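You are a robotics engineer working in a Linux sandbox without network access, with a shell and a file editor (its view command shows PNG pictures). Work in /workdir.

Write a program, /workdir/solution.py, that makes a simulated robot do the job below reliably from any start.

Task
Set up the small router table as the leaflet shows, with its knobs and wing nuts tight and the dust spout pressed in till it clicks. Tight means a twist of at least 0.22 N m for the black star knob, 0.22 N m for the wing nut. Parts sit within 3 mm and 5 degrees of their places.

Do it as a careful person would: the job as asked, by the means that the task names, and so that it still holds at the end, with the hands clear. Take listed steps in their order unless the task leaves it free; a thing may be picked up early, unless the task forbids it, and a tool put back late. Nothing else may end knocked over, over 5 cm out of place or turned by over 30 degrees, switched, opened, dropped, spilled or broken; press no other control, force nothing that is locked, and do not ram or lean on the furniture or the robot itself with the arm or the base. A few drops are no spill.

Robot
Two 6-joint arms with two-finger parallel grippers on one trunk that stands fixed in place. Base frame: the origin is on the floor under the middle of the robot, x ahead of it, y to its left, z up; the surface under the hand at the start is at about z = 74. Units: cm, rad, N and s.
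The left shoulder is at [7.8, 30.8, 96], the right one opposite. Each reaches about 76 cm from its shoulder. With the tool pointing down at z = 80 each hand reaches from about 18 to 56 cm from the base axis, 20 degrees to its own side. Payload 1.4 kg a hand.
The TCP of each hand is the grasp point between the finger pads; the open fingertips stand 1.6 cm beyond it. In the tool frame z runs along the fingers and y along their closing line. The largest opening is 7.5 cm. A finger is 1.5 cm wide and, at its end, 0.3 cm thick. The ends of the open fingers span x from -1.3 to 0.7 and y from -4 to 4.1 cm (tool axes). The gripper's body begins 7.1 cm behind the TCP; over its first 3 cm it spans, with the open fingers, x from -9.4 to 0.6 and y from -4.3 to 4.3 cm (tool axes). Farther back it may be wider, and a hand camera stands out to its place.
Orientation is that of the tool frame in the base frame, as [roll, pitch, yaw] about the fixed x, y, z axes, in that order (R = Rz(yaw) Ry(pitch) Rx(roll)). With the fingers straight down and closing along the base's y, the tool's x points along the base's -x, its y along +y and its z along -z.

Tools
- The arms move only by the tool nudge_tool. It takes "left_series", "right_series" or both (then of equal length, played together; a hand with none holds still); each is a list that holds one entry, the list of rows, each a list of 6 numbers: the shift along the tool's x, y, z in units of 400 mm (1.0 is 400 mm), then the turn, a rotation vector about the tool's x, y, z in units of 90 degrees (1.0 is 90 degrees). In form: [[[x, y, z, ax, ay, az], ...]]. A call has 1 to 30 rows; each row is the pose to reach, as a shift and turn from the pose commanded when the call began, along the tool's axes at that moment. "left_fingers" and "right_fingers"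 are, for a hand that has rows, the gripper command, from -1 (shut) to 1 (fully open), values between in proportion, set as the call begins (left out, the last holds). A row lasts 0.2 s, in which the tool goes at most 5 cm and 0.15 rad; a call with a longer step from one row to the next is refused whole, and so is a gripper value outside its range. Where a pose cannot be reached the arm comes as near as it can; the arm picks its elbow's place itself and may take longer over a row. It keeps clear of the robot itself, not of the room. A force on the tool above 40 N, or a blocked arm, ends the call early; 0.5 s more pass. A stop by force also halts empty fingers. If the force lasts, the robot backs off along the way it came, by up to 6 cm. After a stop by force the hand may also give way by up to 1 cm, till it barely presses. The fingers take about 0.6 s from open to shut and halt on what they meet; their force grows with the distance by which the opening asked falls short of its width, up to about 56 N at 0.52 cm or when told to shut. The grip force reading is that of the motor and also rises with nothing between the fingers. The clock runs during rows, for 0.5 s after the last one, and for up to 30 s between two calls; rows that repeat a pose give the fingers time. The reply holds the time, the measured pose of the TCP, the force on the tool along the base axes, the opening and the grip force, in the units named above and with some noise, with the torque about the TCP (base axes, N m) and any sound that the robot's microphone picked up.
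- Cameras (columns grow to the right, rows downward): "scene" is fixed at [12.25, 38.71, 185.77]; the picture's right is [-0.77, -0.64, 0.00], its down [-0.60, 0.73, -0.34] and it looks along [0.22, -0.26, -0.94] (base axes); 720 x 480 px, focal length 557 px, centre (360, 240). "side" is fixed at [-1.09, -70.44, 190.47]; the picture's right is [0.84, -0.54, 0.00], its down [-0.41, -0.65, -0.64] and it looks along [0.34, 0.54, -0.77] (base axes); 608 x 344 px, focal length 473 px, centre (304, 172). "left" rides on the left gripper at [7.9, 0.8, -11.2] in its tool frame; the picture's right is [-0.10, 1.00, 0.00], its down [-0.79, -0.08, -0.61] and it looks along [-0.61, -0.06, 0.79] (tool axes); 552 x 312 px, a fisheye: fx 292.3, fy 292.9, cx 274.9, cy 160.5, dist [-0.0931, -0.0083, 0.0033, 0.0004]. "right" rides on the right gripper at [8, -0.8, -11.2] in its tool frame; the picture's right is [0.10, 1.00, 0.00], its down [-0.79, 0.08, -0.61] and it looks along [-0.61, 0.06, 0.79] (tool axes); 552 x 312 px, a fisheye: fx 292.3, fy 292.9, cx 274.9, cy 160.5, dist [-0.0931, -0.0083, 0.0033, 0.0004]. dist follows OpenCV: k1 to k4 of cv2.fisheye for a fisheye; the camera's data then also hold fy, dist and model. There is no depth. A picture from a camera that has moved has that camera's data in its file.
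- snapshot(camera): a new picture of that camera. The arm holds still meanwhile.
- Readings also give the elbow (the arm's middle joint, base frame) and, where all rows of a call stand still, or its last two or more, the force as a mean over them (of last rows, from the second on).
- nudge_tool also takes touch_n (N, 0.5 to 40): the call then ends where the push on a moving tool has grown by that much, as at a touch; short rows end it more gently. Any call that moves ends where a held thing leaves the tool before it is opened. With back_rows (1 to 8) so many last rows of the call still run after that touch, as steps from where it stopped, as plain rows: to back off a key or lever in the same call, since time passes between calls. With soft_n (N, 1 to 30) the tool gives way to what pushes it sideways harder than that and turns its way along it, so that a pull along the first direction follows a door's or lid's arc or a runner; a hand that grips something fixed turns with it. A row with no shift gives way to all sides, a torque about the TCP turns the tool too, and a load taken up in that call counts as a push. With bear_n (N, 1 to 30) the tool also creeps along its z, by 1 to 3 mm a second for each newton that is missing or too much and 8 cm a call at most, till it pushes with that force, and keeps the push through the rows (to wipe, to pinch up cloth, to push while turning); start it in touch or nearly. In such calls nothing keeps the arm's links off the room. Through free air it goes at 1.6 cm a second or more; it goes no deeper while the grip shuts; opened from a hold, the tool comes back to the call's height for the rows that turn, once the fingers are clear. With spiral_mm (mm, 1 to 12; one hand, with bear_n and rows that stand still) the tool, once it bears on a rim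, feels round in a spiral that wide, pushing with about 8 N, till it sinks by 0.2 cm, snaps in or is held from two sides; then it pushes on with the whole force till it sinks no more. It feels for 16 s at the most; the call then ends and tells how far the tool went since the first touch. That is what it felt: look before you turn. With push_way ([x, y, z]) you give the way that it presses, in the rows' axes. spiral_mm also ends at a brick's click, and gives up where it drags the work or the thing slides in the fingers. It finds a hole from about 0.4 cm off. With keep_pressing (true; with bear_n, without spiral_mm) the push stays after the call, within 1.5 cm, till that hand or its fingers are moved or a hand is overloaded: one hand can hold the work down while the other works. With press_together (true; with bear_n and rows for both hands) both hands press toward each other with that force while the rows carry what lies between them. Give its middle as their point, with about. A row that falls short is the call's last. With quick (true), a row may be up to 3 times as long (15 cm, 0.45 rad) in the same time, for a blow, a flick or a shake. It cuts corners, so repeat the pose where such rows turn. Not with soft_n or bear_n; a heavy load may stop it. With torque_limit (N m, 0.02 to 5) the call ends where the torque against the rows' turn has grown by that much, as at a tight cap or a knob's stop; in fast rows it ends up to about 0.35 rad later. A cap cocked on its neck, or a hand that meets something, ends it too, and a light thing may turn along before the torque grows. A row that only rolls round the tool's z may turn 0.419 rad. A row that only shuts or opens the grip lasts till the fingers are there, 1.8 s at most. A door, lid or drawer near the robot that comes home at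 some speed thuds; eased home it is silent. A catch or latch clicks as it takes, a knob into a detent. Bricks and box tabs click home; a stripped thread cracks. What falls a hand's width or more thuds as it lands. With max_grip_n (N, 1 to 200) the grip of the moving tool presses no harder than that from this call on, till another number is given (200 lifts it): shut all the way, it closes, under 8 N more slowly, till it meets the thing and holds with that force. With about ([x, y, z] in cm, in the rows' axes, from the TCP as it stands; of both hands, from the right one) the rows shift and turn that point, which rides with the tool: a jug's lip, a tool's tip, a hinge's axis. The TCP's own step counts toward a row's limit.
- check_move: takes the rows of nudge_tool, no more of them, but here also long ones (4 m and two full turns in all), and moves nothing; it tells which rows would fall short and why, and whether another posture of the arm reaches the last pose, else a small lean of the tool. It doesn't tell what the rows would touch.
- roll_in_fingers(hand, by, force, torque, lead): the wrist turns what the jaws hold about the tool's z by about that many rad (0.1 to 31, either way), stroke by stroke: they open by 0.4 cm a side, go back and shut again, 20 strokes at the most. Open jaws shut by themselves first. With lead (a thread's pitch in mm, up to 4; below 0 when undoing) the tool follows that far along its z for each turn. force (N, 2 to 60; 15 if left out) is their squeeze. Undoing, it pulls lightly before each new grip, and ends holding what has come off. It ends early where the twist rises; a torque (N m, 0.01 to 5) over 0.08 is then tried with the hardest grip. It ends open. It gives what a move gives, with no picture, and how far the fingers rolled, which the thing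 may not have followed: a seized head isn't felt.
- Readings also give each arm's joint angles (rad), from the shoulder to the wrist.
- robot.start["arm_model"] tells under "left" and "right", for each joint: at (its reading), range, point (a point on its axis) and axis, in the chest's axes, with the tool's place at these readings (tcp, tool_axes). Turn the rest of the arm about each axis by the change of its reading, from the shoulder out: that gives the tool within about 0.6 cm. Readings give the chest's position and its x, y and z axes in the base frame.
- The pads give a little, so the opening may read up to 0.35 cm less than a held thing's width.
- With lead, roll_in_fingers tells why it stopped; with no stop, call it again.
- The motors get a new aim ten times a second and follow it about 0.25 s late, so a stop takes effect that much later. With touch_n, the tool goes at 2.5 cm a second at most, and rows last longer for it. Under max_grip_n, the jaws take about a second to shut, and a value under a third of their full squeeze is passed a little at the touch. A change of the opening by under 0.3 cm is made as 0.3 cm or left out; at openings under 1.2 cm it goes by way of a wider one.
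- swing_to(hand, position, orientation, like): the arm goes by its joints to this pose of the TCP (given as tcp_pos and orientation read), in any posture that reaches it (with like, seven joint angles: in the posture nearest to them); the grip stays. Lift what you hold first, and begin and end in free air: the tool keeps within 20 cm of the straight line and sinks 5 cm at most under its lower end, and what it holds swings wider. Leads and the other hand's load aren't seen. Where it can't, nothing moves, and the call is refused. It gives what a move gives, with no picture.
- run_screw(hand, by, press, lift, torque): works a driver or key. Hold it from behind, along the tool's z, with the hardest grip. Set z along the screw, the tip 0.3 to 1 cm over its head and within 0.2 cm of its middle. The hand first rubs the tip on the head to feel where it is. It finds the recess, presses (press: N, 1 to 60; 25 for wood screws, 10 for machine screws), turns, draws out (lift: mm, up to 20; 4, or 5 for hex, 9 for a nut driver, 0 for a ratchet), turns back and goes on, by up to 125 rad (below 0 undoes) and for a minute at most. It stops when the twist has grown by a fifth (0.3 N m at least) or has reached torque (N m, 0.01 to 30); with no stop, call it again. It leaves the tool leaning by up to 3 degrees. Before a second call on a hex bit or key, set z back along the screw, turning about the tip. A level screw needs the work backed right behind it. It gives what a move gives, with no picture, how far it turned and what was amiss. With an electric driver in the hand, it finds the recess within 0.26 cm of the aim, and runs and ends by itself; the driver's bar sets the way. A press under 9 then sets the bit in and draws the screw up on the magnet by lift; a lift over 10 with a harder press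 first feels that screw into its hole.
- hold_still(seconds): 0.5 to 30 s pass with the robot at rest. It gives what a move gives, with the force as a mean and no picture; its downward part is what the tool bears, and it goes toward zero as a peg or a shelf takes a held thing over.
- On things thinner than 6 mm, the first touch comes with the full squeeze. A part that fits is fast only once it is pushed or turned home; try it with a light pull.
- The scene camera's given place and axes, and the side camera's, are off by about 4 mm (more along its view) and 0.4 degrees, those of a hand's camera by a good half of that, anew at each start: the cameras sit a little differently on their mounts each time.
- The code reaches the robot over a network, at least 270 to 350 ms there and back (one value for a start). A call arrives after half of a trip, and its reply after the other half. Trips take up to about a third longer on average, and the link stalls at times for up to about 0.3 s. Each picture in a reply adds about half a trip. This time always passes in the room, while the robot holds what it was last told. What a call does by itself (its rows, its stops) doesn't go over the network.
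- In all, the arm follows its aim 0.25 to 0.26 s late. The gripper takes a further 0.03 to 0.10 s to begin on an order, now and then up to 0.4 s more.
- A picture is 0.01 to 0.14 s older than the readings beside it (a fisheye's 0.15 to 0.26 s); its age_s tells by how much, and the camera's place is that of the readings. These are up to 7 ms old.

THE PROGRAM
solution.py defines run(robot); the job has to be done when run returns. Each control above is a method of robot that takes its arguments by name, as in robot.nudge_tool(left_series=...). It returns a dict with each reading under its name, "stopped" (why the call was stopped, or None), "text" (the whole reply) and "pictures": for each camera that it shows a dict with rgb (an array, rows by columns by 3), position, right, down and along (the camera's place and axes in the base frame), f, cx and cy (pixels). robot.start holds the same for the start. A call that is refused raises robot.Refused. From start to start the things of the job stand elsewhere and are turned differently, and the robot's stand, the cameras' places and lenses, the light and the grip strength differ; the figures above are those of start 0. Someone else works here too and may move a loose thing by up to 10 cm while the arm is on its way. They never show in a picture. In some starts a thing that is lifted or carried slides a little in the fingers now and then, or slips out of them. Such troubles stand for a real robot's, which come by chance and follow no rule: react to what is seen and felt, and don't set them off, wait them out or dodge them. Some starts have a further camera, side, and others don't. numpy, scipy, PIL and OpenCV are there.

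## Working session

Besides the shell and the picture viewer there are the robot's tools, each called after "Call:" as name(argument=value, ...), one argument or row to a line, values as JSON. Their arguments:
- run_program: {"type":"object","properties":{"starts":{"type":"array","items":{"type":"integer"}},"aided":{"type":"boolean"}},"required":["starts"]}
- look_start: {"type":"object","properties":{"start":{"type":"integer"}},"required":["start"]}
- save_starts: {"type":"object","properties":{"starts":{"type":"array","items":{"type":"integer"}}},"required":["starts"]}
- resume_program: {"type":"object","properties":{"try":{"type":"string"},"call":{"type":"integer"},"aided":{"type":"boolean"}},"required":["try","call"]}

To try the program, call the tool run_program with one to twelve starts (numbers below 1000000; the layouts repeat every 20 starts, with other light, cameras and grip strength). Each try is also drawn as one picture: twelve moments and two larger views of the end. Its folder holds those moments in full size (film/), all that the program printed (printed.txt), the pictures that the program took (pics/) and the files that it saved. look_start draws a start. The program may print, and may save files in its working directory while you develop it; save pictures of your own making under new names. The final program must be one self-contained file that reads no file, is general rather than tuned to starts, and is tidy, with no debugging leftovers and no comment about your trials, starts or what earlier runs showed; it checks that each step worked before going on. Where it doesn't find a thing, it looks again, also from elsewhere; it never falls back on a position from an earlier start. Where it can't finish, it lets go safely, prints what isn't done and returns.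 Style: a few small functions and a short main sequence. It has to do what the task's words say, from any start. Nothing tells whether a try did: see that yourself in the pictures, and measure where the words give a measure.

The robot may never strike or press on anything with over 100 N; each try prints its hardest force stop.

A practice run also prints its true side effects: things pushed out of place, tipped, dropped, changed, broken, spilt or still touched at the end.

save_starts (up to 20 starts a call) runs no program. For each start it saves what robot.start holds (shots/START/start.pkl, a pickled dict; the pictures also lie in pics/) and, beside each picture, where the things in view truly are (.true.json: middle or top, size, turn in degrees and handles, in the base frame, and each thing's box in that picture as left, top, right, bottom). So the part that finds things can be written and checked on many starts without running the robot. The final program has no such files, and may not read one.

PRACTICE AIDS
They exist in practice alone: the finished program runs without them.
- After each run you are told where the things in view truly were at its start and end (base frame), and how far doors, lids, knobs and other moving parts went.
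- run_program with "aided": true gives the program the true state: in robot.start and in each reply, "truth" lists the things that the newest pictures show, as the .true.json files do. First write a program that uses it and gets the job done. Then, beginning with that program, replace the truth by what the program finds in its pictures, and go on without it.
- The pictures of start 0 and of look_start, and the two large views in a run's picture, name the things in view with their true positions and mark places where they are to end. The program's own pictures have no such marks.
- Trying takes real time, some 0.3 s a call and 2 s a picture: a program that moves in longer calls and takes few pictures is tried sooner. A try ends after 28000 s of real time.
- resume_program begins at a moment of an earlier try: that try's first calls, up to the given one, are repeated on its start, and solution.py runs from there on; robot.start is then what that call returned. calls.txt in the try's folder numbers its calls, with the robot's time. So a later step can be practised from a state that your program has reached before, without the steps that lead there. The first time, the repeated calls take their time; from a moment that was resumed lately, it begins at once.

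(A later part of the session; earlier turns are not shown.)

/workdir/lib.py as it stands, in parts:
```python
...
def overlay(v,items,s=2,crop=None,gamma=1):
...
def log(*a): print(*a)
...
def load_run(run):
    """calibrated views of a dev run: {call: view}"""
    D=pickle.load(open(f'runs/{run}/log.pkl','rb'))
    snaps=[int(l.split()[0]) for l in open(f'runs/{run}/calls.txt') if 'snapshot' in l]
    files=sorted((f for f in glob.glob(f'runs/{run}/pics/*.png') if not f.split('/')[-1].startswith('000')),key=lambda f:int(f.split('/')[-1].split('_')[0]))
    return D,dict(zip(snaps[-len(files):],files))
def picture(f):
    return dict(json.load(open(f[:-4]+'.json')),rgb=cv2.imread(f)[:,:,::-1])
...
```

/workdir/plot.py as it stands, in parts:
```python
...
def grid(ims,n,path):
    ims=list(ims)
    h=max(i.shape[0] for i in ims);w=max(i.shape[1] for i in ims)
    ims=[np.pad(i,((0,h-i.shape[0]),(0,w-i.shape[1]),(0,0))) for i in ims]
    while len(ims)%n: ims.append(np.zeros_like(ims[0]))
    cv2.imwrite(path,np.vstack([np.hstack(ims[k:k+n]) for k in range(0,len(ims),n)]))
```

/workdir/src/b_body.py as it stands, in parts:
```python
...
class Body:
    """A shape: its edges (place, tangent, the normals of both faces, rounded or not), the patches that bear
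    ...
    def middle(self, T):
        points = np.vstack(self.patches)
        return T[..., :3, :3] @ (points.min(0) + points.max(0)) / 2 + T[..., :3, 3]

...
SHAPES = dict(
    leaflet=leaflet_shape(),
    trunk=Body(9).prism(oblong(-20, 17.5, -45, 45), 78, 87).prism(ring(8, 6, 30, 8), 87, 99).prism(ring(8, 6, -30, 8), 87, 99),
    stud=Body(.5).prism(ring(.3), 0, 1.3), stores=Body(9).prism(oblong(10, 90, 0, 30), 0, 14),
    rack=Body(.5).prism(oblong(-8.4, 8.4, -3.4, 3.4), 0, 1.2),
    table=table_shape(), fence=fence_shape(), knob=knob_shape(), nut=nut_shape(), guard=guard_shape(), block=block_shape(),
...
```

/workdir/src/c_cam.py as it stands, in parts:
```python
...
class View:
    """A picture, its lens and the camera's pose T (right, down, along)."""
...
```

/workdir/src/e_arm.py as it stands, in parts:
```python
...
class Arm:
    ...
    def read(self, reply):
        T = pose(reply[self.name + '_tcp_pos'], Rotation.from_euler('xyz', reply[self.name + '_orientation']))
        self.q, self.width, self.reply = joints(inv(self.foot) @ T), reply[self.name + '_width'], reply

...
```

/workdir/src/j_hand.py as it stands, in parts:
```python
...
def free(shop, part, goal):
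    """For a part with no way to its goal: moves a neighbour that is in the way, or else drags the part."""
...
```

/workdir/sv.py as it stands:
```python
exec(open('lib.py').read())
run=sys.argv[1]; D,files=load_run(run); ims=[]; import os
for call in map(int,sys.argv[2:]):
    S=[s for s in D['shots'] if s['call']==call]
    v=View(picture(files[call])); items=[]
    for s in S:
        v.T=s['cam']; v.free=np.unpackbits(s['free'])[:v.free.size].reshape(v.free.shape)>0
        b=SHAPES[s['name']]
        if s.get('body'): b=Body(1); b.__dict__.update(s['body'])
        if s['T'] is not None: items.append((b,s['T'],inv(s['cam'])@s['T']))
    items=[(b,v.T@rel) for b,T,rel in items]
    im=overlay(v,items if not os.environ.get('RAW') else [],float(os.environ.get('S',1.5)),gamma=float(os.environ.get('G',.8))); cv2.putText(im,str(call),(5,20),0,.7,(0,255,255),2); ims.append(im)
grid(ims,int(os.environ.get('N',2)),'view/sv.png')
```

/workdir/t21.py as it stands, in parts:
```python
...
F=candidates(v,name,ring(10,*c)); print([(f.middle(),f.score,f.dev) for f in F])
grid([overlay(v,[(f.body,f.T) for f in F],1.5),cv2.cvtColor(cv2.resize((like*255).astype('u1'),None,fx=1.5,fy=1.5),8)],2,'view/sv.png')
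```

```bash
cd /workdir && cat > svc.py <<'E'
exec(open('lib.py').read())
import os
ims=[]
for a in sys.argv[1:]:
    if '_' in a: D,files=load_run(a); continue
    call=int(a)
    for s in D['shots']:
        if s['call']==call and s['T'] is not None and (s['name']!='table' or os.environ.get('TABLE')):
            v=View(picture(files[call])); v.T=s['cam']; v.free=np.unpackbits(s['free'])[:v.free.size].reshape(v.free.shape)>0
            b=SHAPES[s['name']]; r=float(os.environ.get('R',60))
            im=overlay(v,[(b,s['T'])],180/r,crop=(b.middle(s['T']),r),gamma=float(os.environ.get('G',.8))); cv2.putText(im,f"{call} {s['tag']}",(5,20),0,.6,(0,255,255),1); ims.append(im)
grid(ims,int(os.environ.get('N',4)),'view/sv.png')
E
python3 svc.py 025_start0 117 119 123 134 136 157 159 198 202 205 218 226; grep "^\[13[3-8] " runs/025_start0/log.txt | cut -c1-200; grep "peck\|pull\|screw" runs/025_start1/log.txt | grep -v "riser\|feath\|block" | cut -c1-160; grep "screw" runs/023_start1/log.txt | cut -c1-150 | awk 'NR>9' | head -24
```

```text
[133 324]    follow left 27 miss [-0.88  1.06 -0.29  5.8   7.01 -0.24]
[134 324] part nut share 0.49 moved [ 7.49 -4.91  2.58 -0.    0.16 -6.09] truth [10.86 -3.24  1.65] tilt 89.9/90 yaw -116.0/-114.0
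[134 324] learn left 0.5 [ 0.    0.    2.44  0.16  1.13 -0.  ]
[135 326]    follow left 3 miss [0.49 0.64 0.3  7.59 0.89 0.8 ]
[136 326] part nut share 0.44 moved [-4.62 -0.09  1.3   0.19  0.34  1.43] truth [14.3  -6.68  0.59] tilt 89.5/90 yaw -114.5/-114.0
[136 326] learn left 0.1 [ 0.    0.    1.3   3.37  8.02 -0.  ]
[137 329]    follow left 5 miss [-0.89 -0.96  1.2   0.79 -3.75 -5.  ]
[138 330] EXTRA {'stopped': 'stopped in row 2 (left hand): the held thing left the tool; the commanded pose is now the measured one', 'stopped in row 2 (left hand)': 'the held thing left the tool; the
[138 330] STOP {'stopped': 'stopped in row 2 (left hand): the held thing left the tool; the commanded pose is now the measured one', 'stopped in row 2 (left hand)': 'the held thing left the tool; the 
[172 424] peck nut 0 [-0.87  0.27  3.75 -1.25  0.93 -0.82] F [-0.9, 0.3, 4.9] M [-0.03, 0.02, -0.05] w 3.49 lag [ -0.  27.  18. -34. -18. -17.] TRUE [-2.28  0.8
[174 429] pull 0.5394421865976824 0.572659390551479 F [-0.1, 0.2, -10.3] M [0.01, -0.03, 0.08] w 3.49 lag [ -9. -35. -47.  57.  -3.  15.]
[176 434] screw 1.34 6.83 [-0.23  1.14 -1.21  4.21  1.68  9.76] F [-3.7, 3.5, -2.6] M [-0.16, -0.48, 0.08] w 3.49 lag [ -7.  17. -23.  27.  19.  25.]
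[181 452] screw 1.28 6.44 [ 0.27  1.35 -0.61  5.66 -4.1   7.45] F [-2.8, 2.3, 1.1] M [0.03, -0.13, 0.04] w 3.49 lag [ -6.  21. -26.  30.  23.  23.]
[186 469] screw 1.29 6.04 [-0.14  1.   -1.09  3.78 -3.28 10.91] F [-3.9, 1.6, -0.6] M [-0.18, -0.45, 0.06] w 3.49 lag [ -6.  21. -28.  33.  21.  27.]
[191 487] screw 1.28 5.64 [-0.06  0.9  -0.99  3.83 -3.38  4.49] F [-4.7, 2.3, 0.2] M [-0.11, -0.38, 0.04] w 3.49 lag [ -6.  21. -27.  31.  21.  21.]
[196 505] screw 1.28 5.24 [-0.43  0.9  -0.7   2.52  1.49  3.75] F [-4.3, 3.0, 0.0] M [-0.07, -0.49, 0.03] w 3.49 lag [ -7.  19. -23.  25.  18.  19.]
[201 522] screw 1.28 4.84 [-0.09  1.1  -0.58  3.01 -5.04  9.14] F [-3.4, 2.6, 0.1] M [-0.01, -0.26, 0.09] w 3.49 lag [ -6.  24. -29.  32.  21.  25.]
[206 540] screw 1.29 4.44 [-0.41  0.45 -0.5   5.12 -2.8   6.13] F [-3.2, 1.3, 0.1] M [-0.08, -0.41, 0.03] w 3.49 lag [ -3.  21. -25.  29.  22.  25.]
[211 558] screw 1.28 4.04 [-0.45  1.14 -0.84  9.03 -1.21  3.37] F [-5.0, 2.3, 0.4] M [-0.2, -0.56, 0.09] w 3.49 lag [ -4.  19. -24.  26.  25.  22.]
[216 575] screw 1.29 3.64 [-0.16  1.12 -0.52  7.51 -4.87  6.17] F [-3.5, 2.0, 0.2] M [-0.2, -0.31, 0.04] w 3.49 lag [ -4.  22. -27.  30.  25.  25.]
[221 593] screw 1.29 3.24 [ 0.17  1.69 -0.72  8.45 -5.28  5.67] F [-4.6, 1.6, 0.1] M [-0.26, -0.52, 0.05] w 3.49 lag [ -5.  22. -27.  30.  26.  23.]
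[226 611] screw 1.28 2.84 [-0.23  1.16 -0.54  9.01 -1.16  5.36] F [-4.9, 2.4, 0.3] M [-0.17, -0.57, 0.05] w 3.49 lag [ -4.  19. -22.  25.  25.  24.]
[231 624] screw -1.56 2.8 [-1.85 -1.01 -0.81 -2.01  8.79 11.6 ] F [2.6, -1.3, 0.2] M [0.07, -0.09, 0.12] w 3.49 lag [ -4. -30.  16. -30.  12.  30.]
[232 626] screw -1.26 2.76 [-2.13 -0.89 -0.93 -0.68  7.1  15.48] F [2.8, -2.3, 0.1] M [0.25, 0.28, 0.14] w 3.49 lag [ -4. -28.  13. -28.  15.  35.]
[233 628] screw -0.96 2.72 [-2.34 -0.55 -0.86  1.72  6.41 35.72] F [1.9, -1.5, -2.4] M [0.18, -0.01, 0.33] w 3.49 lag [ -4. -27.  12. -30.  20.  55.]
[234 629] screw -0.66 2.68 [-2.4   0.15 -0.92  2.71  8.42 58.94] F [1.0, -1.8, 1.3] M [0.15, 0.08, 0.52] w 3.49 lag [ -6. -28.  13. -32.  24.  74.]
[298 668] screw 0.88 1.2 [-0.8  -1.29 -0.74 -2.9   1.72 14.31] F [-2.9, -0.4, 0.0] M [0.26, 0.48, 0.09] w 3.51 lag [  8.  31. -31.  37.  15.  34.]
[299 669] screw 1.18 1.14 [-2.13 -1.04 -0.71 -2.3   6.69  6.4 ] F [-5.0, 0.4, -1.2] M [0.07, 0.01, 0.06] w 3.51 lag [  8.  31. -29.  27.  12.  25.]
[304 682] screw -1.66 1.08 [-0.4   2.2  -0.71  2.32  2.13 10.72] F [4.4, -2.2, -0.2] M [-0.11, -0.2, 0.07] w 3.51 lag [ -2. -40.  13. -27.  18.  24.]
[305 684] screw -1.36 1.02 [-0.04  2.   -0.68  3.46  0.56 11.32] F [3.7, -2.9, -0.2] M [-0.14, -0.21, 0.11] w 3.51 lag [  4. -39.  15. -26.  21.  25.]
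[306 685] screw -1.06 0.96 [ 0.32  1.53 -0.86  1.24  0.32 12.79] F [3.3, -2.5, 0.4] M [-0.13, -0.21, 0.12] w 3.51 lag [  4. -38.  15. -25.  20.  26.]
[307 687] screw -0.76 0.9 [ 0.38  0.97 -0.54 -0.85 -2.33  7.85] F [4.9, -2.6, 0.0] M [0.11, 0.31, 0.09] w 3.51 lag [  5. -34.  10. -18.  18.  22.]
[308 689] screw -0.46 0.84 [ 0.36  0.69 -0.89 -0.86  2.37  9.85] F [2.9, -2.0, -0.1] M [-0.03, -0.06, 0.1] w 3.51 lag [  4. -38.  17. -24.  18.  24.]
[309 690] screw -0.16 0.78 [ 0.6  -0.08 -0.29 -2.42  0.02 14.68] F [-3.6, 0.5, 0.6] M [0.02, 0.01, 0.15] w 3.51 lag [  6.  24. -21.  27.  20.  30.]
[310 692] screw 0.14 0.72 [ 0.56 -0.6  -0.22 -4.29 -0.23 27.68] F [-3.2, 0.2, 0.3] M [0.13, 0.22, 0.28] w 3.51 lag [  7.  27. -25.  34.  23.  45.]
[311 694] screw 0.44 0.66 [ 0.25 -0.66 -0.52  0.99  5.48 41.1 ] F [-7.6, 1.4, -0.7] M [-0.06, -0.61, 0.6] w 3.51 lag [  9.  25. -22.  33.  28.  60.]
[394 898] screw 1.86 6.63 [-0.73 -0.84  1.87 -0.75  3.52  9.48] F [-5.4, 0.3, -0.2] M [0.0, -0.07, 0.08] w 3.51 lag [ -5.  27. -16.  16.  15.  27.]
[399 916] screw 1.86 6.01 [-0.7  -0.63 -0.83  4.78 -0.12  1.75] F [-8.2, 1.8, 0.3] M [-0.02, -0.97, 0.06] w 3.51 lag [ -3.  29. -29.  31.  21.  22.]
[404 934] screw 1.86 5.38 [-1.01 -0.03  0.5   2.5   1.75  6.28] F [-5.5, 0.4, 0.2] M [-0.03, -0.26, 0.08] w 3.51 lag [ -5.  29. -24.  24.  19.  24.]
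[409 951] screw 1.86 4.76 [-0.7  -0.05 -0.13  6.41  4.    1.84] F [-8.0, 0.7, 0.1] M [0.06, -1.02, 0.02] w 3.51 lag [ -3.  25. -21.  22.  23.  21.]
[414 968] screw 1.86 4.13 [-0.69 -0.73 -0.14  3.76 -0.19  2.26] F [-7.3, 0.6, -0.2] M [0.02, -0.56, 0.06] w 3.51 lag [ -3.  29. -28.  29.  20.  22.]
[419 986] screw 1.85 3.51 [-0.74 -0.26 -0.12  2.6   1.67  0.25] F [-8.3, 0.7, -0.4] M [0.08, -1.0, 0.03] w 3.51 lag [ -5.  27. -24.  24.  19.  18.]
[424 1004] screw 1.85 2.88 [-0.88 -0.59 -0.37  1.7  -0.31  3.49] F [-6.2, 0.0, 0.2] M [-0.23, -0.64, 0.05] w 3.51 lag [ -4.  30. -29.  30.  18.  22.]
[429 1021] screw 1.86 2.26 [-1.05 -0.14 -0.58  3.6   1.76  2.6 ] F [-7.2, 0.3, 0.3] M [0.04, -0.78, 0.09] w 3.51 lag [ -4.  28. -27.  27.  20.  21.]
[434 1039] screw 1.86 1.63 [-0.84 -0.38 -0.42 -0.57  2.45  6.51] F [-6.9, -0.1, 0.4] M [0.14, -0.49, 0.06] w 3.51 lag [ -6.  26. -24.  25.  16.  23.]
[439 1055] screw 0.88 1.2 [-0.42 -0.18  0.24  2.79  3.71  4.77] F [-5.8, -1.7, 0.9] M [0.19, -0.49, 0.06] w 3.51 lag [ -4.  24. -18.  19.  20.  22.]
[440 1056] screw 1.18 1.14 [-0.64  1.24  0.23  3.5   1.89 12.54] F [-5.4, -3.5, -0.4] M [0.47, -0.26, 0.07] w 3.51 lag [  5.  26. -22.  24.  21.  27.]
[441 1058] screw 1.48 1.08 [-0.43 -0.2   0.16  5.64  2.93  3.14] F [-7.4, -1.3, 0.1] M [0.26, -0.73, 0.06] w 3.51 lag [ -3.  25. -20.  22.  22.  22.]
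[442 1060] screw 1.78 1.02 [-0.94  1.17  0.14  6.51  2.66  4.36] F [-6.2, -2.2, 0.1] M [0.25, -0.55, 0.06] w 3.51 lag [  6.  27. -23.  23.  23.  21.]
[447 1072] screw -1.06 0.96 [-0.19 -1.35 -0.32 -2.64  1.7   1.71] F [5.6, 0.9, 0.0] M [0.11, 0.29, 0.05] w 3.51 lag [ -4. -37.  16. -25.  14.  20.]
```

View /workdir/view/sv.png

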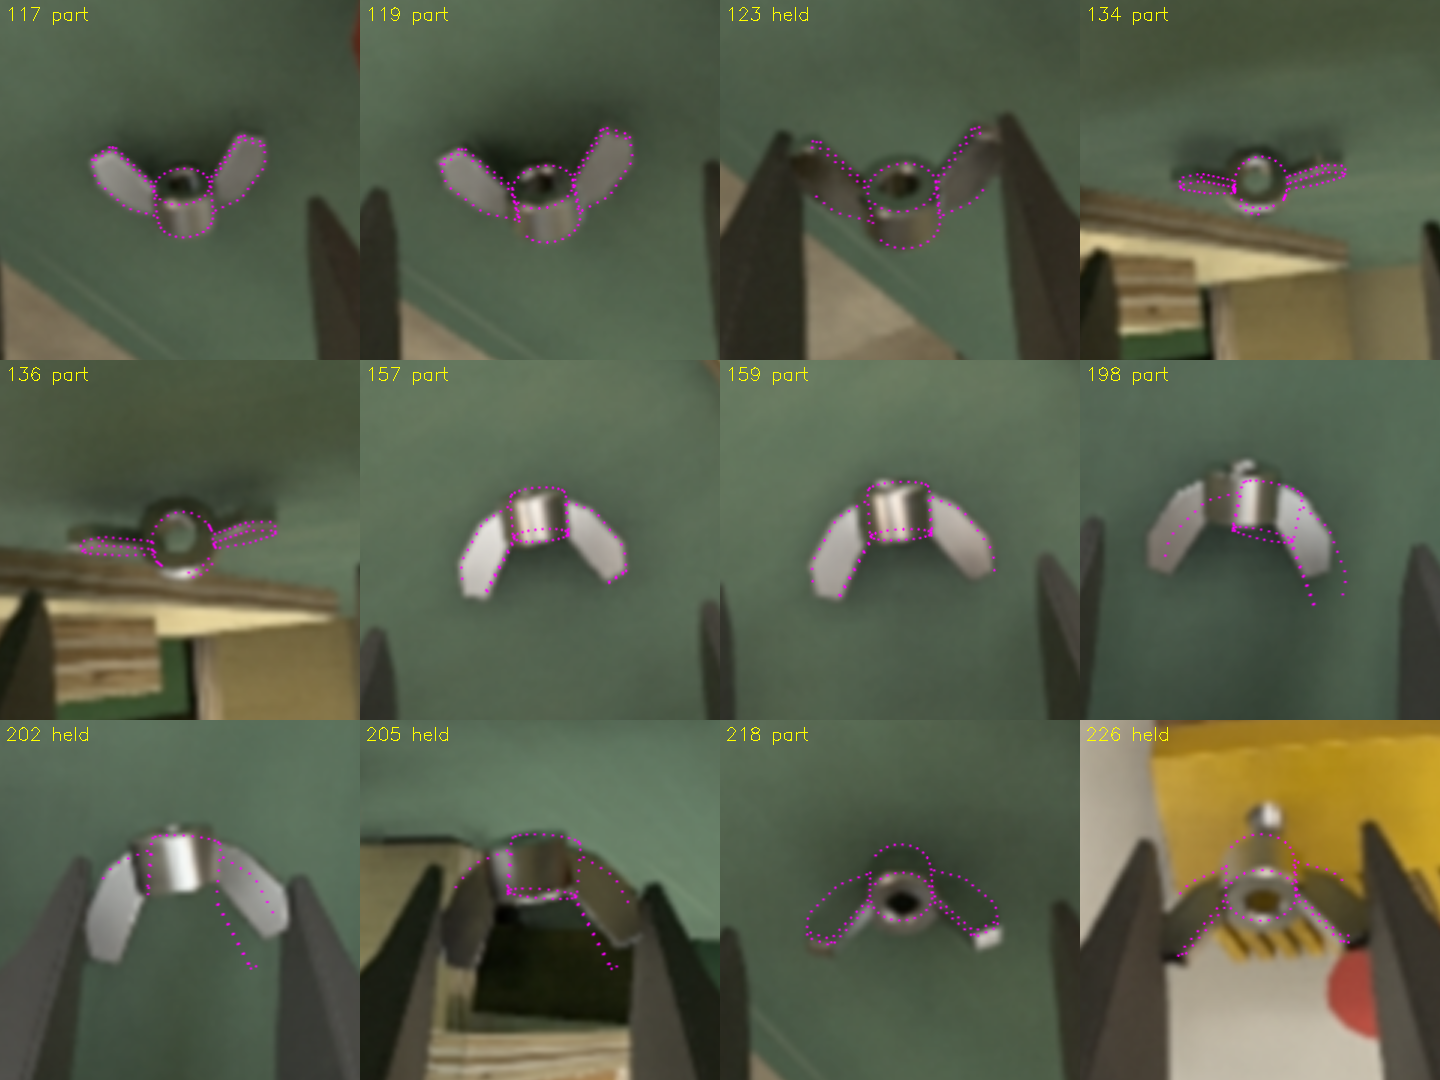

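```bash
cd /workdir && S=1.2 python3 sv.py 025_start0 198 202; cp view/sv.png view/a.png; grep -v "route\|noted" runs/025_start8/log.txt | sed -n '1,40p' | cut -c1-170; S=1.2 python3 sv.py 025_start8 24 26 28 30; python3 -c "
import cv2,numpy as np
cv2.imwrite('view/sv.png',np.vstack([cv2.imread('view/a.png'),cv2.imread('view/sv.png')]))"
```

```text
[3 7]    follow left 15 miss [-1.09  2.13  1.41  9.91  3.79  3.75]
[5 15]    follow right 30 miss [ 1.29 -0.95  0.57 -9.99 -4.8   5.78]
[6 15] table seen scene 0.8442961 [ 0.  0.  0.  0.  0. -0.]
[7 15] table seen side 0.82548076 [-0.47  0.76  0.    0.    0.   -0.01]
[9 34]    follow left 29 miss [  3.02  -3.51  -0.13 -16.01  -9.7   -4.24]
[10 34] table left share 0.87 sd [0.13 0.14 0.2  1.68 2.25 1.32]
[10 34] learn left 1.0 [ -2.32   1.76  -0.48 -10.53 -18.64  49.14]
[11 40]    follow left 12 miss [ 2.01 -0.76 -0.24 -5.05 -7.99 -2.02]
[12 40] table left share 0.92 sd [0.13 0.18 0.25 2.21 2.9  1.87]
[12 40] learn left 0.5 [-0.46  0.63  0.73 -1.82 -3.25 -2.02]
[13 45]    follow left 18 miss [-0.46 -0.46 -1.11 -5.11  3.97  3.35]
[14 45] table left share 0.84 sd [0.17 0.29 0.33 2.04 2.33 1.66]
[14 45] learn left 0.3 [-0.15  0.44  0.13 -2.41  2.68 -2.09]
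[15 50]    follow left 11 miss [-1.57  0.65 -0.57  5.53  5.6   3.65]
[16 50] table left share 0.87 sd [0.19 0.12 0.14 1.05 1.33 1.34]
[16 50] learn left 2.1 [ 2.22  0.27  0.87 -2.78 -3.46  1.91]
[17 55]    follow left 12 miss [-1.11 -0.26  0.45  4.72  3.78 -1.9 ]
[18 55] table left share 0.9 sd [0.2  0.14 0.29 1.49 2.43 1.4 ]
[18 55] learn left 0.7 [ 0.64 -0.05  0.   -1.37 -4.88  0.21]
[19 60]    follow left 13 miss [-1.87 -0.41  0.15 -3.52  4.3   3.79]
[20 60] table left share 0.87 sd [0.13 0.16 0.27 1.72 2.97 1.37]
[20 60] learn left 2.0 [-1.26 -0.85 -0.68 -0.16  4.14  1.76]
[21 67]    follow left 28 miss [-2.41 -2.36  0.65 -4.49 11.18 -5.11]
[23 78]    follow right 37 miss [  3.74   2.46   3.05  20.88  -5.41 -36.96]
[24 78] table right share 0.52 sd [0.26 0.48 0.64 3.21 6.09 1.89]
[25 83]    follow right 11 miss [-1.59  0.99  0.52 -3.7   1.73  3.62]
[26 83] table right share 0.2 sd [0.91 0.47 0.54 3.65 6.79 5.32]
[27 87]    follow right 10 miss [-0.8   1.18 -0.38 -1.   -2.74  0.64]
[28 87] table right share 0.52 sd [0.47 0.43 0.35 1.7  2.93 2.44]
[29 92]    follow right 12 miss [ 1.24 -1.28  0.74  5.07  3.19 -3.62]
[30 92] table right share 0.38 sd [0.17 0.75 0.46 2.1  4.54 1.98]
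[31 98]    follow right 14 miss [ 0.84 -0.82  0.34  0.84  3.31 -1.69]
[32 98] table right share 0.4 sd [0.32 1.11 0.39 3.9  5.94 4.44]
[33 102]    follow right 11 miss [ 0.31 -2.11 -0.36  0.86  9.46 -4.04]
[34 102] table right share 0.44 sd [0.34 0.72 0.25 3.49 5.65 2.03]
[34 102] TROUBLE the right camera does not find the table
[39 109]    follow right 6 miss [ 0.87  1.5   4.87  7.73 -9.75 -1.61]
[42 123]    follow right 40 miss [0.31 1.54 0.82 1.19 0.92 5.04]
[43 123] table seen scene 0.8459507 [0. 0. 0. 0. 0. 0.]
[44 123] table seen side 0.8414711 [ 0.01  0.03 -0.    0.    0.    0.  ]
```

View /workdir/view/sv.png

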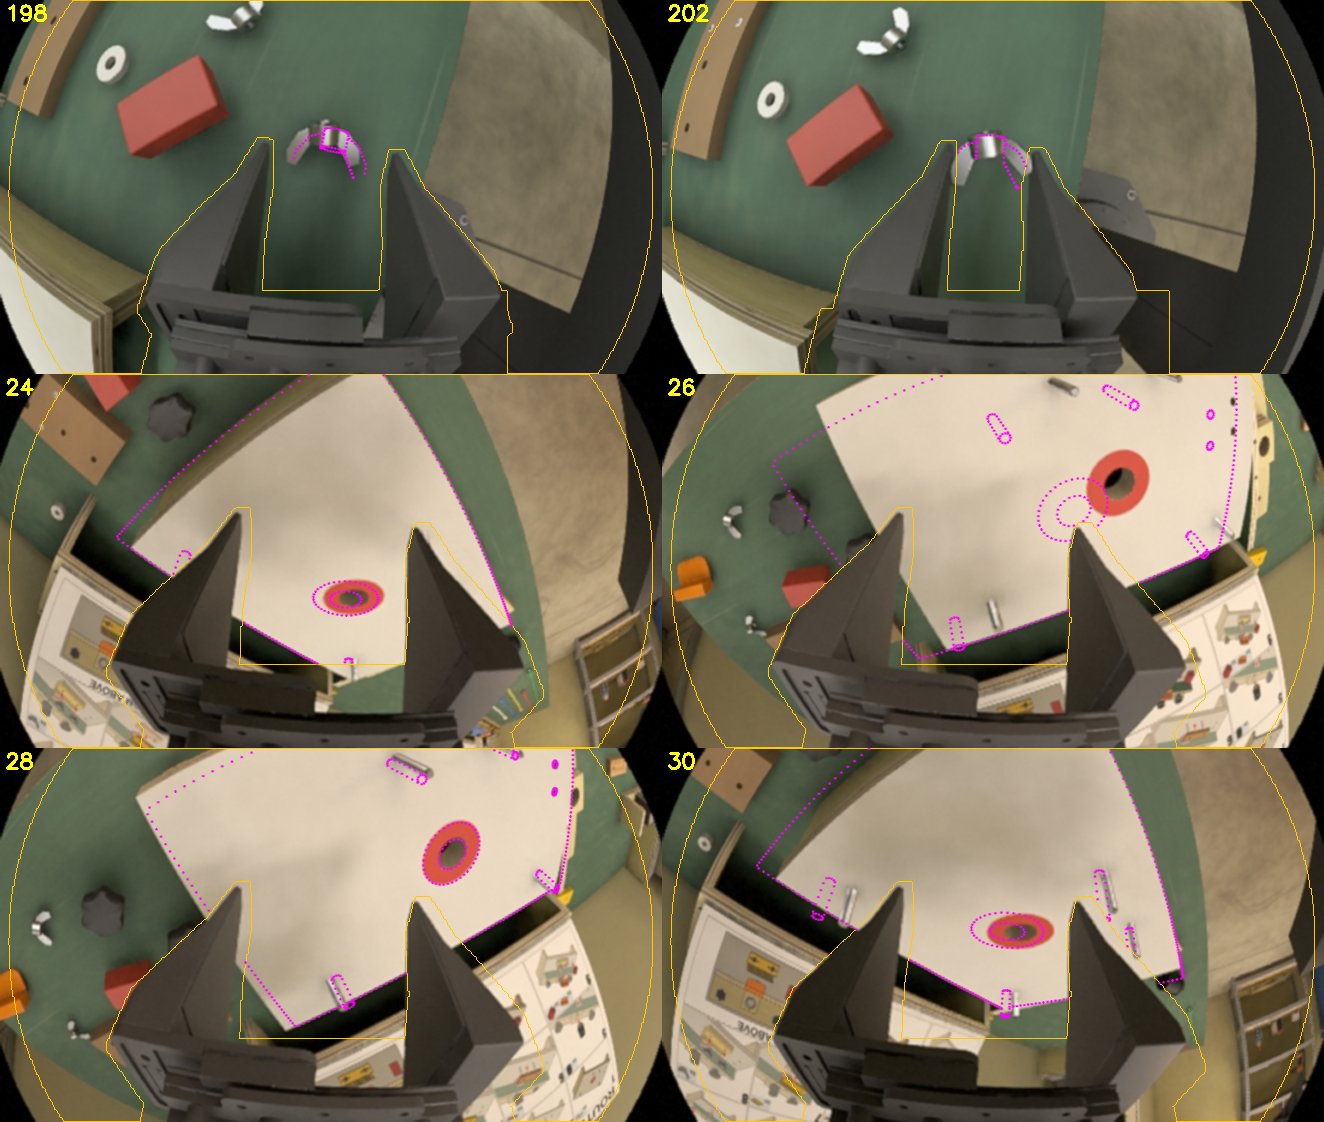

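```bash
cd /workdir && grep -v "route\|follow" runs/025_start7/log.txt | sed -n '/^\[80 203\] STATE/,/^\[246/p' | cut -c1-250 | grep -v "learn\|noted [^rf]\|EXTRA" | sed 's/ M \[[^]]*\]//; s/ lag \[[^]]*\]//' | head -80; grep -v "route\|follow" runs/025_start1/log.txt | sed -n '/^\[72 180\] STATE/,/^\[77/p;/^\[254 681\] STATE/,/^\[276/p' | cut -c1-250 | grep -v "learn\|EXTRA" | sed 's/ M \[[^]]*\]//; s/ lag \[[^]]*\]//' 
```

```text
[80 203] STATE 1
[80 203] examine riser [40.92 68.13 74.59]
[82 208]    noted riser [40.85 68.53 74.67] 0.73 [0.78 0.91] [-0.54  3.26  0.73] tilt 0.2/0 yaw 79.9/80.0
[82 208] plan riser [40.85 68.53] 36 cost 2.2 left first 0.0 to goal 0.7 lean 10.0 10.0
[84 216] part riser share 0.92 moved [ 0.66 -0.01  0.2   0.39  0.07  0.03] truth [0.13 3.21 0.93] tilt 0.4/0 yaw 79.9/80.0
[86 218] part riser share 0.91 moved [-0.23 -0.05  0.78  0.08  0.22  0.16] truth [0.05 3.52 0.78] tilt 0.4/0 yaw 80.1/80.0
[88 222] grip riser 3.52 F [-5.3, -5.8, 0.9] w 3.52
[90 224] held riser share 0.36 moved [ 1.59 -0.19 -0.61  0.03 -0.22  0.12] truth [ 2.01 -3.03  1.47] tilt 0.1/0 yaw 80.1/80.0 w 3.52
[90 224] STATE held
[94 234] table left share 0.89 sd [0.12 0.22 0.23 2.09 2.22 2.87]
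[94 234] held riser share 0.29 moved [-0.3  -0.05  0.33 -0.01 -0.07 -0.05] truth [-0.25 -3.98 -1.29] tilt 0.2/0 yaw 92.7/93.0 w 3.52
[96 236] table left share 0.91 sd [0.12 0.23 0.24 2.02 2.17 2.37]
[96 236] held riser share 0.26 moved [-0.05 -0.06  0.2   0.01 -0.04  0.07] truth [-0.03 -4.21 -1.07] tilt 0.5/1 yaw 92.7/93.0 w 3.52
[100 242] peck riser 0 [ 0.03 -0.24 27.9   3.04  4.51 -4.  ] F [1.1, 0.3, 8.7] w 3.52 TRUE [-0.31  4.02 30.  ] tilt 1 yaw -1.0
[103 246] peck riser 1 [ 0.01  0.14 29.46 -0.75 -0.48  2.28] F [0.1, 0.2, 8.0] w 3.52 TRUE [-1.31  4.02 30.  ] tilt 0 yaw -1.0
[106 250] peck riser 2 [-1.35  0.01 29.8   0.09  3.46 -2.66] F [0.0, -0.9, 7.6] w 3.52 TRUE [-2.31  5.02 30.  ] tilt 0 yaw -1.0
[109 254] peck riser 3 [-1.65  0.57 29.91  1.09  4.17  3.47] F [-2.1, 0.1, 7.5] w 3.52 TRUE [-2.31  5.02 30.  ] tilt 0 yaw -1.0
[112 258] peck riser 4 [-0.97 -0.18 30.03  0.15  3.6  -2.33] F [-0.6, -0.6, 9.1] w 3.52 TRUE [-2.31  5.02 30.  ] tilt 0 yaw -1.0
[114 260] table left share 0.91 sd [0.12 0.22 0.23 2.   2.19 2.33]
[114 260] held riser share 0.44 moved [-2.05  0.33  0.24 -0.17 -1.49 -0.28] truth [-0.7  -3.74  0.6 ] tilt 1.8/0 yaw 92.8/93.0 w 3.52
[116 262] table left share 0.89 sd [0.12 0.22 0.23 2.09 2.2  2.7 ]
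[116 262] held riser share 0.46 moved [-0.04  0.14 -0.08  0.05 -0.13 -0.1 ] truth [-0.03 -3.21  0.17] tilt 0.6/1 yaw 92.2/92.0 w 3.52
[120 268] peck riser 5 [ 1.12 -1.09 31.76  0.64 -5.02 -2.22] F [0.1, -0.8, 9.2] w 3.52 TRUE [ 0.69  4.02 31.  ] tilt 2 yaw -1.0
[123 272] peck riser 6 [-0.49  1.09 30.5   0.17  0.2   0.66] F [0.1, 0.8, 9.0] w 3.52 TRUE [-0.31  4.02 31.  ] tilt 2 yaw -1.0
[126 276] peck riser 7 [-0.58  0.98 30.01  1.08  1.71  8.03] F [0.8, 1.1, 8.9] w 3.52 TRUE [-0.31  4.02 31.  ] tilt 1 yaw 0.0
[129 280] peck riser 8 [-0.11  0.22 29.85  0.85 -2.51  0.06] F [0.2, 0.8, 8.9] w 3.52 TRUE [-0.31  4.02 31.  ] tilt 1 yaw -1.0
[132 285] peck riser 9 [-0.25 -1.05 30.1  -1.4  -2.87  5.93] F [-1.1, 0.9, 7.8] w 3.52 TRUE [-1.31  3.02 31.  ] tilt 2 yaw 0.0
[134 287] table left share 0.87 sd [0.12 0.22 0.24 2.24 2.43 2.66]
[134 287] held riser share 0.37 moved [ 0.45 -0.29 -0.43 -0.04 -0.86 -0.12] truth [-0.4  -1.99  0.14] tilt 1.0/2 yaw 92.9/92.0 w 3.52
[136 289] table left share 0.86 sd [0.12 0.22 0.23 2.33 2.39 2.6 ]
[136 289] held riser share 0.41 moved [-0.08  0.03  0.06  0.06  0.01 -0.11] truth [-0.14 -1.48 -0.09] tilt 0.4/2 yaw 92.5/92.0 w 3.52
[140 294] peck riser 10 [ 1.06 -0.06 29.76  0.7  -6.51 -1.21] F [-0.8, -0.9, 7.5] w 3.52 TRUE [-0.31  4.02 31.  ] tilt 2 yaw -1.0
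[143 298] peck riser 11 [-0.85 -0.16 30.19  2.29  4.43  0.43] F [0.1, -0.4, 8.9] w 3.52 TRUE [-1.31  5.02 31.  ] tilt 2 yaw -1.0
[146 302] peck riser 12 [-1.28  0.53 29.84  2.63  2.26 -4.55] F [-0.8, -0.4, 5.7] w 3.52 TRUE [-0.31  5.02 31.  ] tilt 2 yaw -1.0
[149 306] peck riser 13 [-1.84  1.24 29.94  2.23  7.25 -3.78] F [0.5, 0.0, 9.2] w 3.52 TRUE [-1.31  5.02 31.  ] tilt 2 yaw -1.0
[152 310] peck riser 14 [-0.48  0.17 30.12 -0.97  0.42 -1.89] F [0.1, 1.4, 7.5] w 3.52 TRUE [ 0.69  4.02 31.  ] tilt 2 yaw -1.0
[154 312] table left share 0.85 sd [0.12 0.23 0.25 2.37 2.43 2.26]
[154 312] held riser share 0.41 moved [ 0.3   0.19 -0.52  0.02  0.22  0.22] truth [-0.2  -2.62  0.16] tilt 0.6/2 yaw 92.5/92.0 w 3.52
[156 314] table left share 0.84 sd [0.12 0.22 0.24 2.15 2.41 2.68]
[156 314] held riser share 0.46 moved [-0.06  0.01  0.13 -0.03 -0.04  0.05] truth [-0.16 -3.49  0.23] tilt 0.3/2 yaw 92.7/93.0 w 3.52
[160 320] peck riser 15 [ 1.54  1.02 30.77  0.82 -5.22 10.11] F [0.2, 0.9, 8.8] w 3.52 TRUE [ 1.69  3.02 31.  ] tilt 2 yaw 0.0
[163 324] peck riser 16 [ 0.77  1.28 29.97  2.82 -4.92  9.98] F [1.3, 0.6, 7.8] w 3.52 TRUE [-0.31  2.02 31.  ] tilt 2 yaw 0.0
[166 328] peck riser 17 [-0.94 -0.12 30.04  0.96 -0.49 -2.45] F [-0.9, 0.8, 6.7] w 3.52 TRUE [-2.31  3.02 31.  ] tilt 2 yaw -1.0
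[169 332] peck riser 18 [-1.41 -0.1  29.9   2.65  6.64  0.98] F [0.2, -0.9, 7.1] w 3.52 TRUE [-3.31  3.02 31.  ] tilt 2 yaw -1.0
[172 337] peck riser 19 [-0.51 -0.87 29.94  0.62 -5.36 -4.93] F [-0.5, -0.6, 7.5] w 3.52 TRUE [-2.31  3.02 31.  ] tilt 2 yaw -1.0
[174 339] table left share 0.86 sd [0.12 0.23 0.25 2.24 2.41 2.24]
[174 339] held riser share 0.37 moved [-0.25  0.1   0.41  0.08 -0.65  0.17] truth [-0.94 -2.5  -0.58] tilt 1.0/2 yaw 92.3/92.0 w 3.52
[176 340] table left share 0.84 sd [0.12 0.22 0.24 2.42 2.5  2.75]
[176 340] held riser share 0.38 moved [ 0.16 -0.31 -0.23 -0.1   0.16 -0.43] truth [-0.02 -1.71 -0.75] tilt 0.3/2 yaw 92.7/92.0 w 3.52
[180 346] peck riser 20 [ 0.58 -0.44 30.51  1.48 -6.44  0.42] F [-0.3, -0.8, 7.1] w 3.52 TRUE [-0.31  6.02 31.  ] tilt 2 yaw -1.0
[183 350] peck riser 21 [-3.04  1.18 30.02  4.74  9.3   0.18] F [0.0, -0.4, 7.9] w 3.52 TRUE [-2.31  6.02 31.  ] tilt 2 yaw -1.0
[186 354] peck riser 22 [ 0.81  0.63 30.33 -1.23  0.84  3.72] F [0.3, -0.2, 9.0] w 3.52 TRUE [ 1.69  5.02 31.  ] tilt 2 yaw -1.0
[189 358] peck riser 23 [-1.46  0.65 29.61  1.21  5.38 -4.53] F [0.5, 0.5, 9.8] w 3.52 TRUE [-0.31  4.02 31.  ] tilt 2 yaw -1.0
[192 362] peck riser 24 [-0.85  1.19 30.14  1.62  2.18  0.11] F [-0.1, 1.5, 7.5] w 3.52 TRUE [-0.31  4.02 31.  ] tilt 2 yaw -1.0
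[192 362] TROUBLE the riser does not go in
[197 377] held riser share 0.44 moved [ 0.56  0.08 -0.81  0.09 -0.19  0.06] truth [-3.28  5.15  0.83] tilt 0.2/2 yaw -45.4/-46.0 w 3.52
[209 400] table seen scene 0.71842664 [ 0.01 -0.07  0.    0.    0.    0.  ]
[209 400]    noted fence [49.06 47.17 76.37] 0.81 [0.85 0.93] [-0.39 -0.27 -0.29] tilt 0.5/0 yaw -0.9/-1.0
[209 400]    noted rack [57.97 -8.15 74.59] 0.73 [0.87 0.77] None
[209 400]    noted riser [40.88 58.15 74.59] 0.66 [0.8  0.76] [-0.22 -0.52 -0.08] tilt 0.1/0 yaw 134.7/-45.0
[209 400]    noted featherboard [52.46 62.64 74.59] 0.66 [0.85 0.68] [-0.39 -0.58 -0.06] tilt 0.2/0 yaw -110.0/-110.0
[210 400] table seen side 0.6967675 [ 0.01  0.06 -0.    0.    0.    0.  ]
[210 400]    noted rack [57.85 -7.5  74.59] 0.78 [0.86 0.87] None
[210 400] examine riser [40.88 58.15 74.59]
[212 416]    noted riser [41.01 58.3  74.61] 0.69 [0.81 0.8 ] [1.07 1.04 0.1 ] tilt 0.2/0 yaw 134.5/-45.0
[212 416] plan riser [41.01 58.3 ] 36 cost 2.2 left first 0.0 to goal 0.7 lean 10.0 10.0
[214 422] part riser share 0.97 moved [-2.17  1.23 -0.25  0.01  0.17  0.19] truth [-1.08  2.28 -0.14] tilt 0.3/0 yaw 134.7/-45.0
[216 424] part riser share 0.96 moved [ 1.27 -2.18 -0.35 -0.29  0.   -0.28] truth [ 0.13  0.21 -0.35] tilt 0.4/0 yaw 134.4/-45.0
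[218 428] grip riser 3.52 F [-1.2, 1.9, 5.1] w 3.52
[220 430] held riser share 0.92 moved [-0.11 -0.12  0.1   0.09 -0.05  0.02] truth [-0.21  1.67  0.54] tilt 0.8/1 yaw 134.6/-45.0 w 3.52
[220 430] STATE held
[224 442] table left share 0.95 sd [0.12 0.21 0.21 1.8  2.1  1.59]
[224 442] held riser share 0.86 moved [-0.08  0.04  0.29 -0.13  0.14 -0.09] truth [-0.71 -0.1  -1.36] tilt 0.1/1 yaw 92.6/-87.0 w 3.52
[226 444] table left share 0.97 sd [0.19 0.27 0.32 2.02 2.27 1.95]
[226 444] held riser share 0.79 moved [ 0.23 -0.13 -0.18  0.02  0.08  0.12] truth [-0.54 -0.27  0.14] tilt 0.8/1 yaw 92.7/-87.0 w 3.52
[230 450] peck riser 0 [ 0.55 -0.35 23.02 -3.33  1.2   3.5 ] F [0.4, 1.0, 1.5] w 3.52 TRUE [ 0.69  0.02 25.  ] tilt 0 yaw -180.0
[231 453] press 0 [ 0.61  0.3  -1.23 -0.09  2.88 -6.57] F [1.6, 0.0, 1.1] w 3.52
[235 459] table left share 0.9 sd [0.1  0.2  0.2  1.81 1.86 1.41]
[235 459] check riser 0.79 [ 1.2  -0.18 -1.21  0.05  0.06 -0.26] TRUE [0.69 1.02 0.  ] tilt 0 yaw 179.0
[235 459] STATE 2
[72 180] STATE 1
[72 180] examine featherboard [45.59 60.2  74.59]
[75 192]    noted featherboard [45.54 60.4  74.55] 0.61 [0.77 0.71] [ 6.44 -2.98 -0.46] tilt 0.3/0 yaw 8.0/8.0
[75 192] plan featherboard [45.54 60.4 ] 94 cost 1.8 left first 0.0 to goal 0.3 lean 10.0 10.0
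[77 199] part featherboard share 0.07 moved [13.85  3.47  1.01 -0.24 -0.2  -0.09] truth [-39.74 -35.49   0.55] tilt 0.6/0 yaw 7.9/8.0
[254 681] STATE held
[258 692] table left share 0.6 sd [0.14 0.12 0.12 1.22 1.25 1.39]
[258 692] held block share 0.81 moved [-0.18  0.01  0.06  0.04 -0.04 -0.13] truth [10.09 -3.34 -3.75] tilt 0.2/1 yaw 95.3/96.0 w 2.71
[260 694] table left share 0.61 sd [0.15 0.11 0.12 1.22 1.28 1.35]
[260 694] held block share 0.78 moved [-0.06  0.1  -0.   -0.04  0.01  0.07] truth [10.44 -3.25 -3.58] tilt 0.0/2 yaw 94.8/95.0 w 2.71
[264 699] peck block 0 [-1.25 -0.62  9.13 -2.58  3.53  0.87] F [-0.7, 0.1, 7.1] w 2.71 TRUE [-5.23 -0.74 12.  ] tilt 2 yaw 0.0
[267 703] peck block 1 [-1.39  1.07 11.3  -1.99  6.55  2.76] F [0.5, -0.6, 11.9] w 2.71 TRUE [-2.23 -0.74 12.  ] tilt 2 yaw 0.0
[270 707] peck block 2 [-1.76 -0.26 11.54 -2.5  -0.53 -0.43] F [-1.4, -1.7, 8.4] w 2.71 TRUE [-2.23 -0.74 12.  ] tilt 2 yaw 0.0
[273 711] peck block 3 [-0.05  1.23  5.51 -0.03  3.8   1.62] F [0.3, 0.2, 3.7] w 2.71 TRUE [-0.23  0.26  5.  ] tilt 2 yaw 0.0
[274 713] press 0 [ 0.14  0.04  5.22 -2.09  3.59 -1.03] F [-0.8, 1.6, 9.7] w 2.71
[275 715] press 4 [-0.28  0.71  5.01 -0.69  3.7   1.56] F [-0.8, -0.1, 16.5] w 2.71
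[276 716] press 8 [-0.44  0.54  4.8   1.63  5.1  -0.28] F [0.2, 2.0, 18.2] w 2.71
```

```bash
cd /workdir && grep "^\[2[45][0-9] " runs/025_start1/log.txt | grep -v "route\|follow" | cut -c1-200; S=1.3 python3 sv.py 025_start1 250 254 258 273
```

```text
[243 651]    noted block [ 36.31 -15.52  75.74] 0.9 [0.9 1. ] [ 2.08 -4.24 -0.62] tilt 0.0/0 yaw 17.7/18.0
[243 651]    noted guard [37.71 -5.61 75.29] 0.46 [0.55 0.75] [ 2.08 -4.1  -0.14] tilt 20.9/21 yaw -1.4/0.0
[243 651] plan block [ 36.31 -15.52] 303 cost 2.0 left first 0.0 to goal 0.4 lean 15.0 15.0
[248 673] part block share 0.87 moved [ 1.15 -4.78  1.45 -0.76 -0.07 -0.44] truth [ 3.21 -8.78  0.83] tilt 0.8/0 yaw 17.2/18.0
[248 673] learn left 0.1 [  0.     0.     0.84 -13.65  -1.82  -0.  ]
[250 675] part block share 0.93 moved [-0.18  0.5   0.11 -0.7  -0.57 -0.1 ] truth [ 2.94 -8.52  0.1 ] tilt 1.6/0 yaw 17.1/18.0
[250 675] learn left 0.1 [  0.     0.     0.11 -25.77 -11.77   0.  ]
[252 679] grip block 2.71 F [3.3, -3.4, 3.8] M [0.08, 0.04, -0.02] w 2.71 lag [ -8.  23.   6. -12.   2. -11.]
[254 681] held block share 0.78 moved [-1.7   0.48  0.02 -0.01 -0.61  0.17] truth [ 5.95 -9.76  0.3 ] tilt 2.1/0 yaw 17.5/18.0 w 2.71
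[254 681] STATE held
[258 692] table left share 0.6 sd [0.14 0.12 0.12 1.22 1.25 1.39]
[258 692] learn left 0.7 [-0.05  0.34 -0.82  0.27  1.69 -3.91]
[258 692] held block share 0.81 moved [-0.18  0.01  0.06  0.04 -0.04 -0.13] truth [10.09 -3.34 -3.75] tilt 0.2/1 yaw 95.3/96.0 w 2.71
```

View /workdir/view/sv.png

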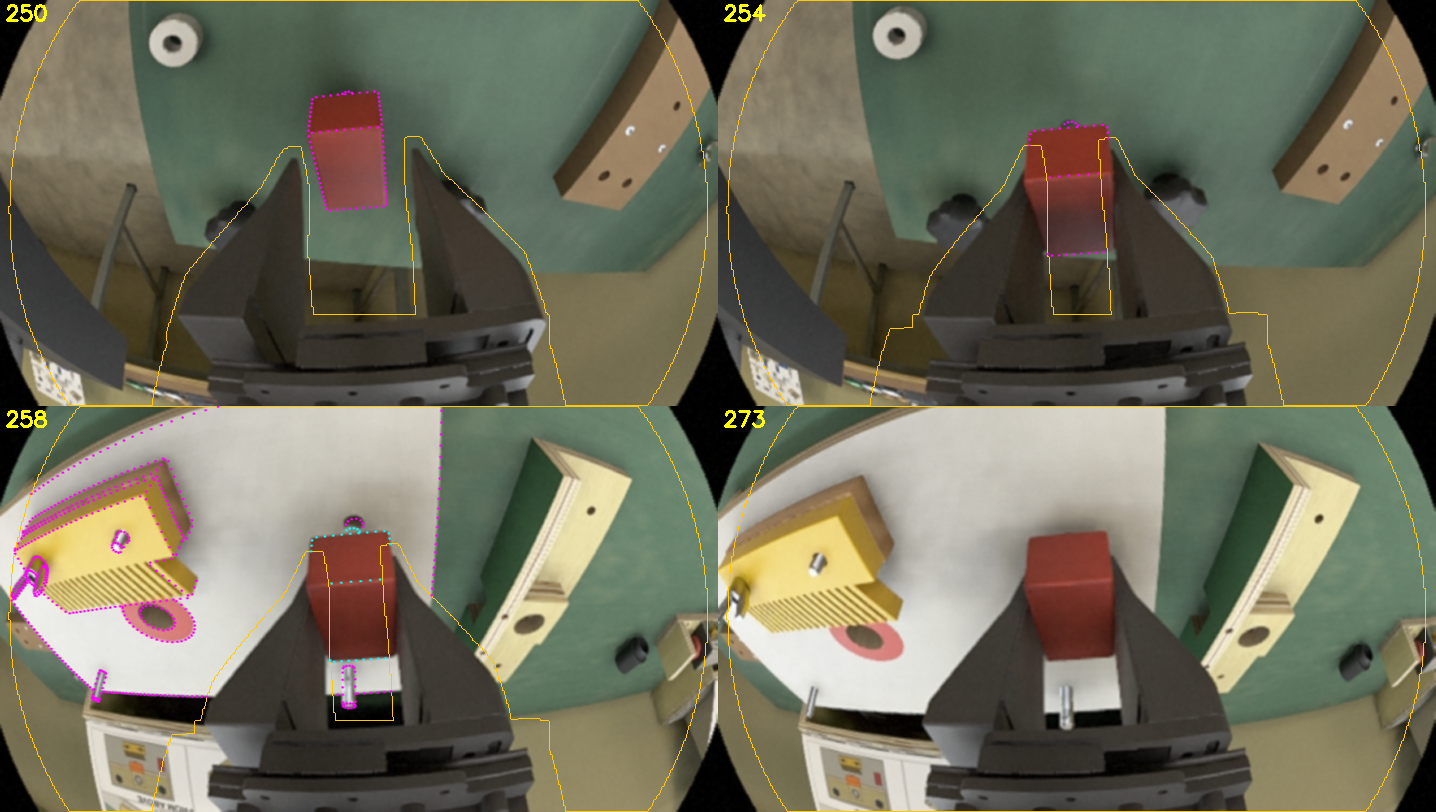

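```bash
cd /workdir
cat > bench.py <<'E'
exec(open('lib.py').read())
import time,os
def shots(runs,want=lambda s:True):
    for run in runs:
        D,files=load_run(run)
        for s in D['shots']:
            if s['T'] is not None and s['call'] in files and want(s):
                v=View(picture(files[s['call']])); v.T=s['cam']; v.free=np.unpackbits(s['free'])[:v.free.size].reshape(v.free.shape)>0
                b=SHAPES[s['name']]
                if s.get('body'): b=Body(1); b.__dict__.update(s['body'])
                s['run']=run; s['D']=D
                yield s,v,b
RUNS=[d.split('/')[1] for d in sorted(glob.glob('runs/02[3-9]_*')) if os.path.exists(d+'/log.pkl') and not d.startswith('runs/024')]
E
cat > t24.py <<'E'
exec(open('bench.py').read())
from collections import Counter
print(Counter((s['tag'],s['name']) for r in RUNS for s in load_run(r)[0]['shots']))
E
python3 t24.py
```

```text
Counter({('table', 'table'): 242, ('note', 'trunk'): 168, ('held', 'spout'): 23, ('part', 'nut'): 22, ('held', 'riser'): 21, ('part', 'spout'): 21, ('held', 'fence'): 19, ('held', 'washer'): 18, ('held', 'nut'): 18, ('held', 'block'): 17, ('held', 'featherboard'): 13, ('part', 'fence'): 12, ('part', 'block'): 12, ('part', 'featherboard'): 11, ('part', 'knob'): 9, ('part', 'washer'): 8, ('held', 'knob'): 8, ('part', 'riser'): 8, ('check', 'fence'): 5, ('held', 'guard'): 5, ('part', 'guard'): 4, ('check', 'riser'): 3, ('check', 'featherboard'): 3, ('check', 'block'): 3, ('check', 'washer'): 2, ('check', 'knob'): 2, ('check', 'nut'): 2, ('check', 'guard'): 1})
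```

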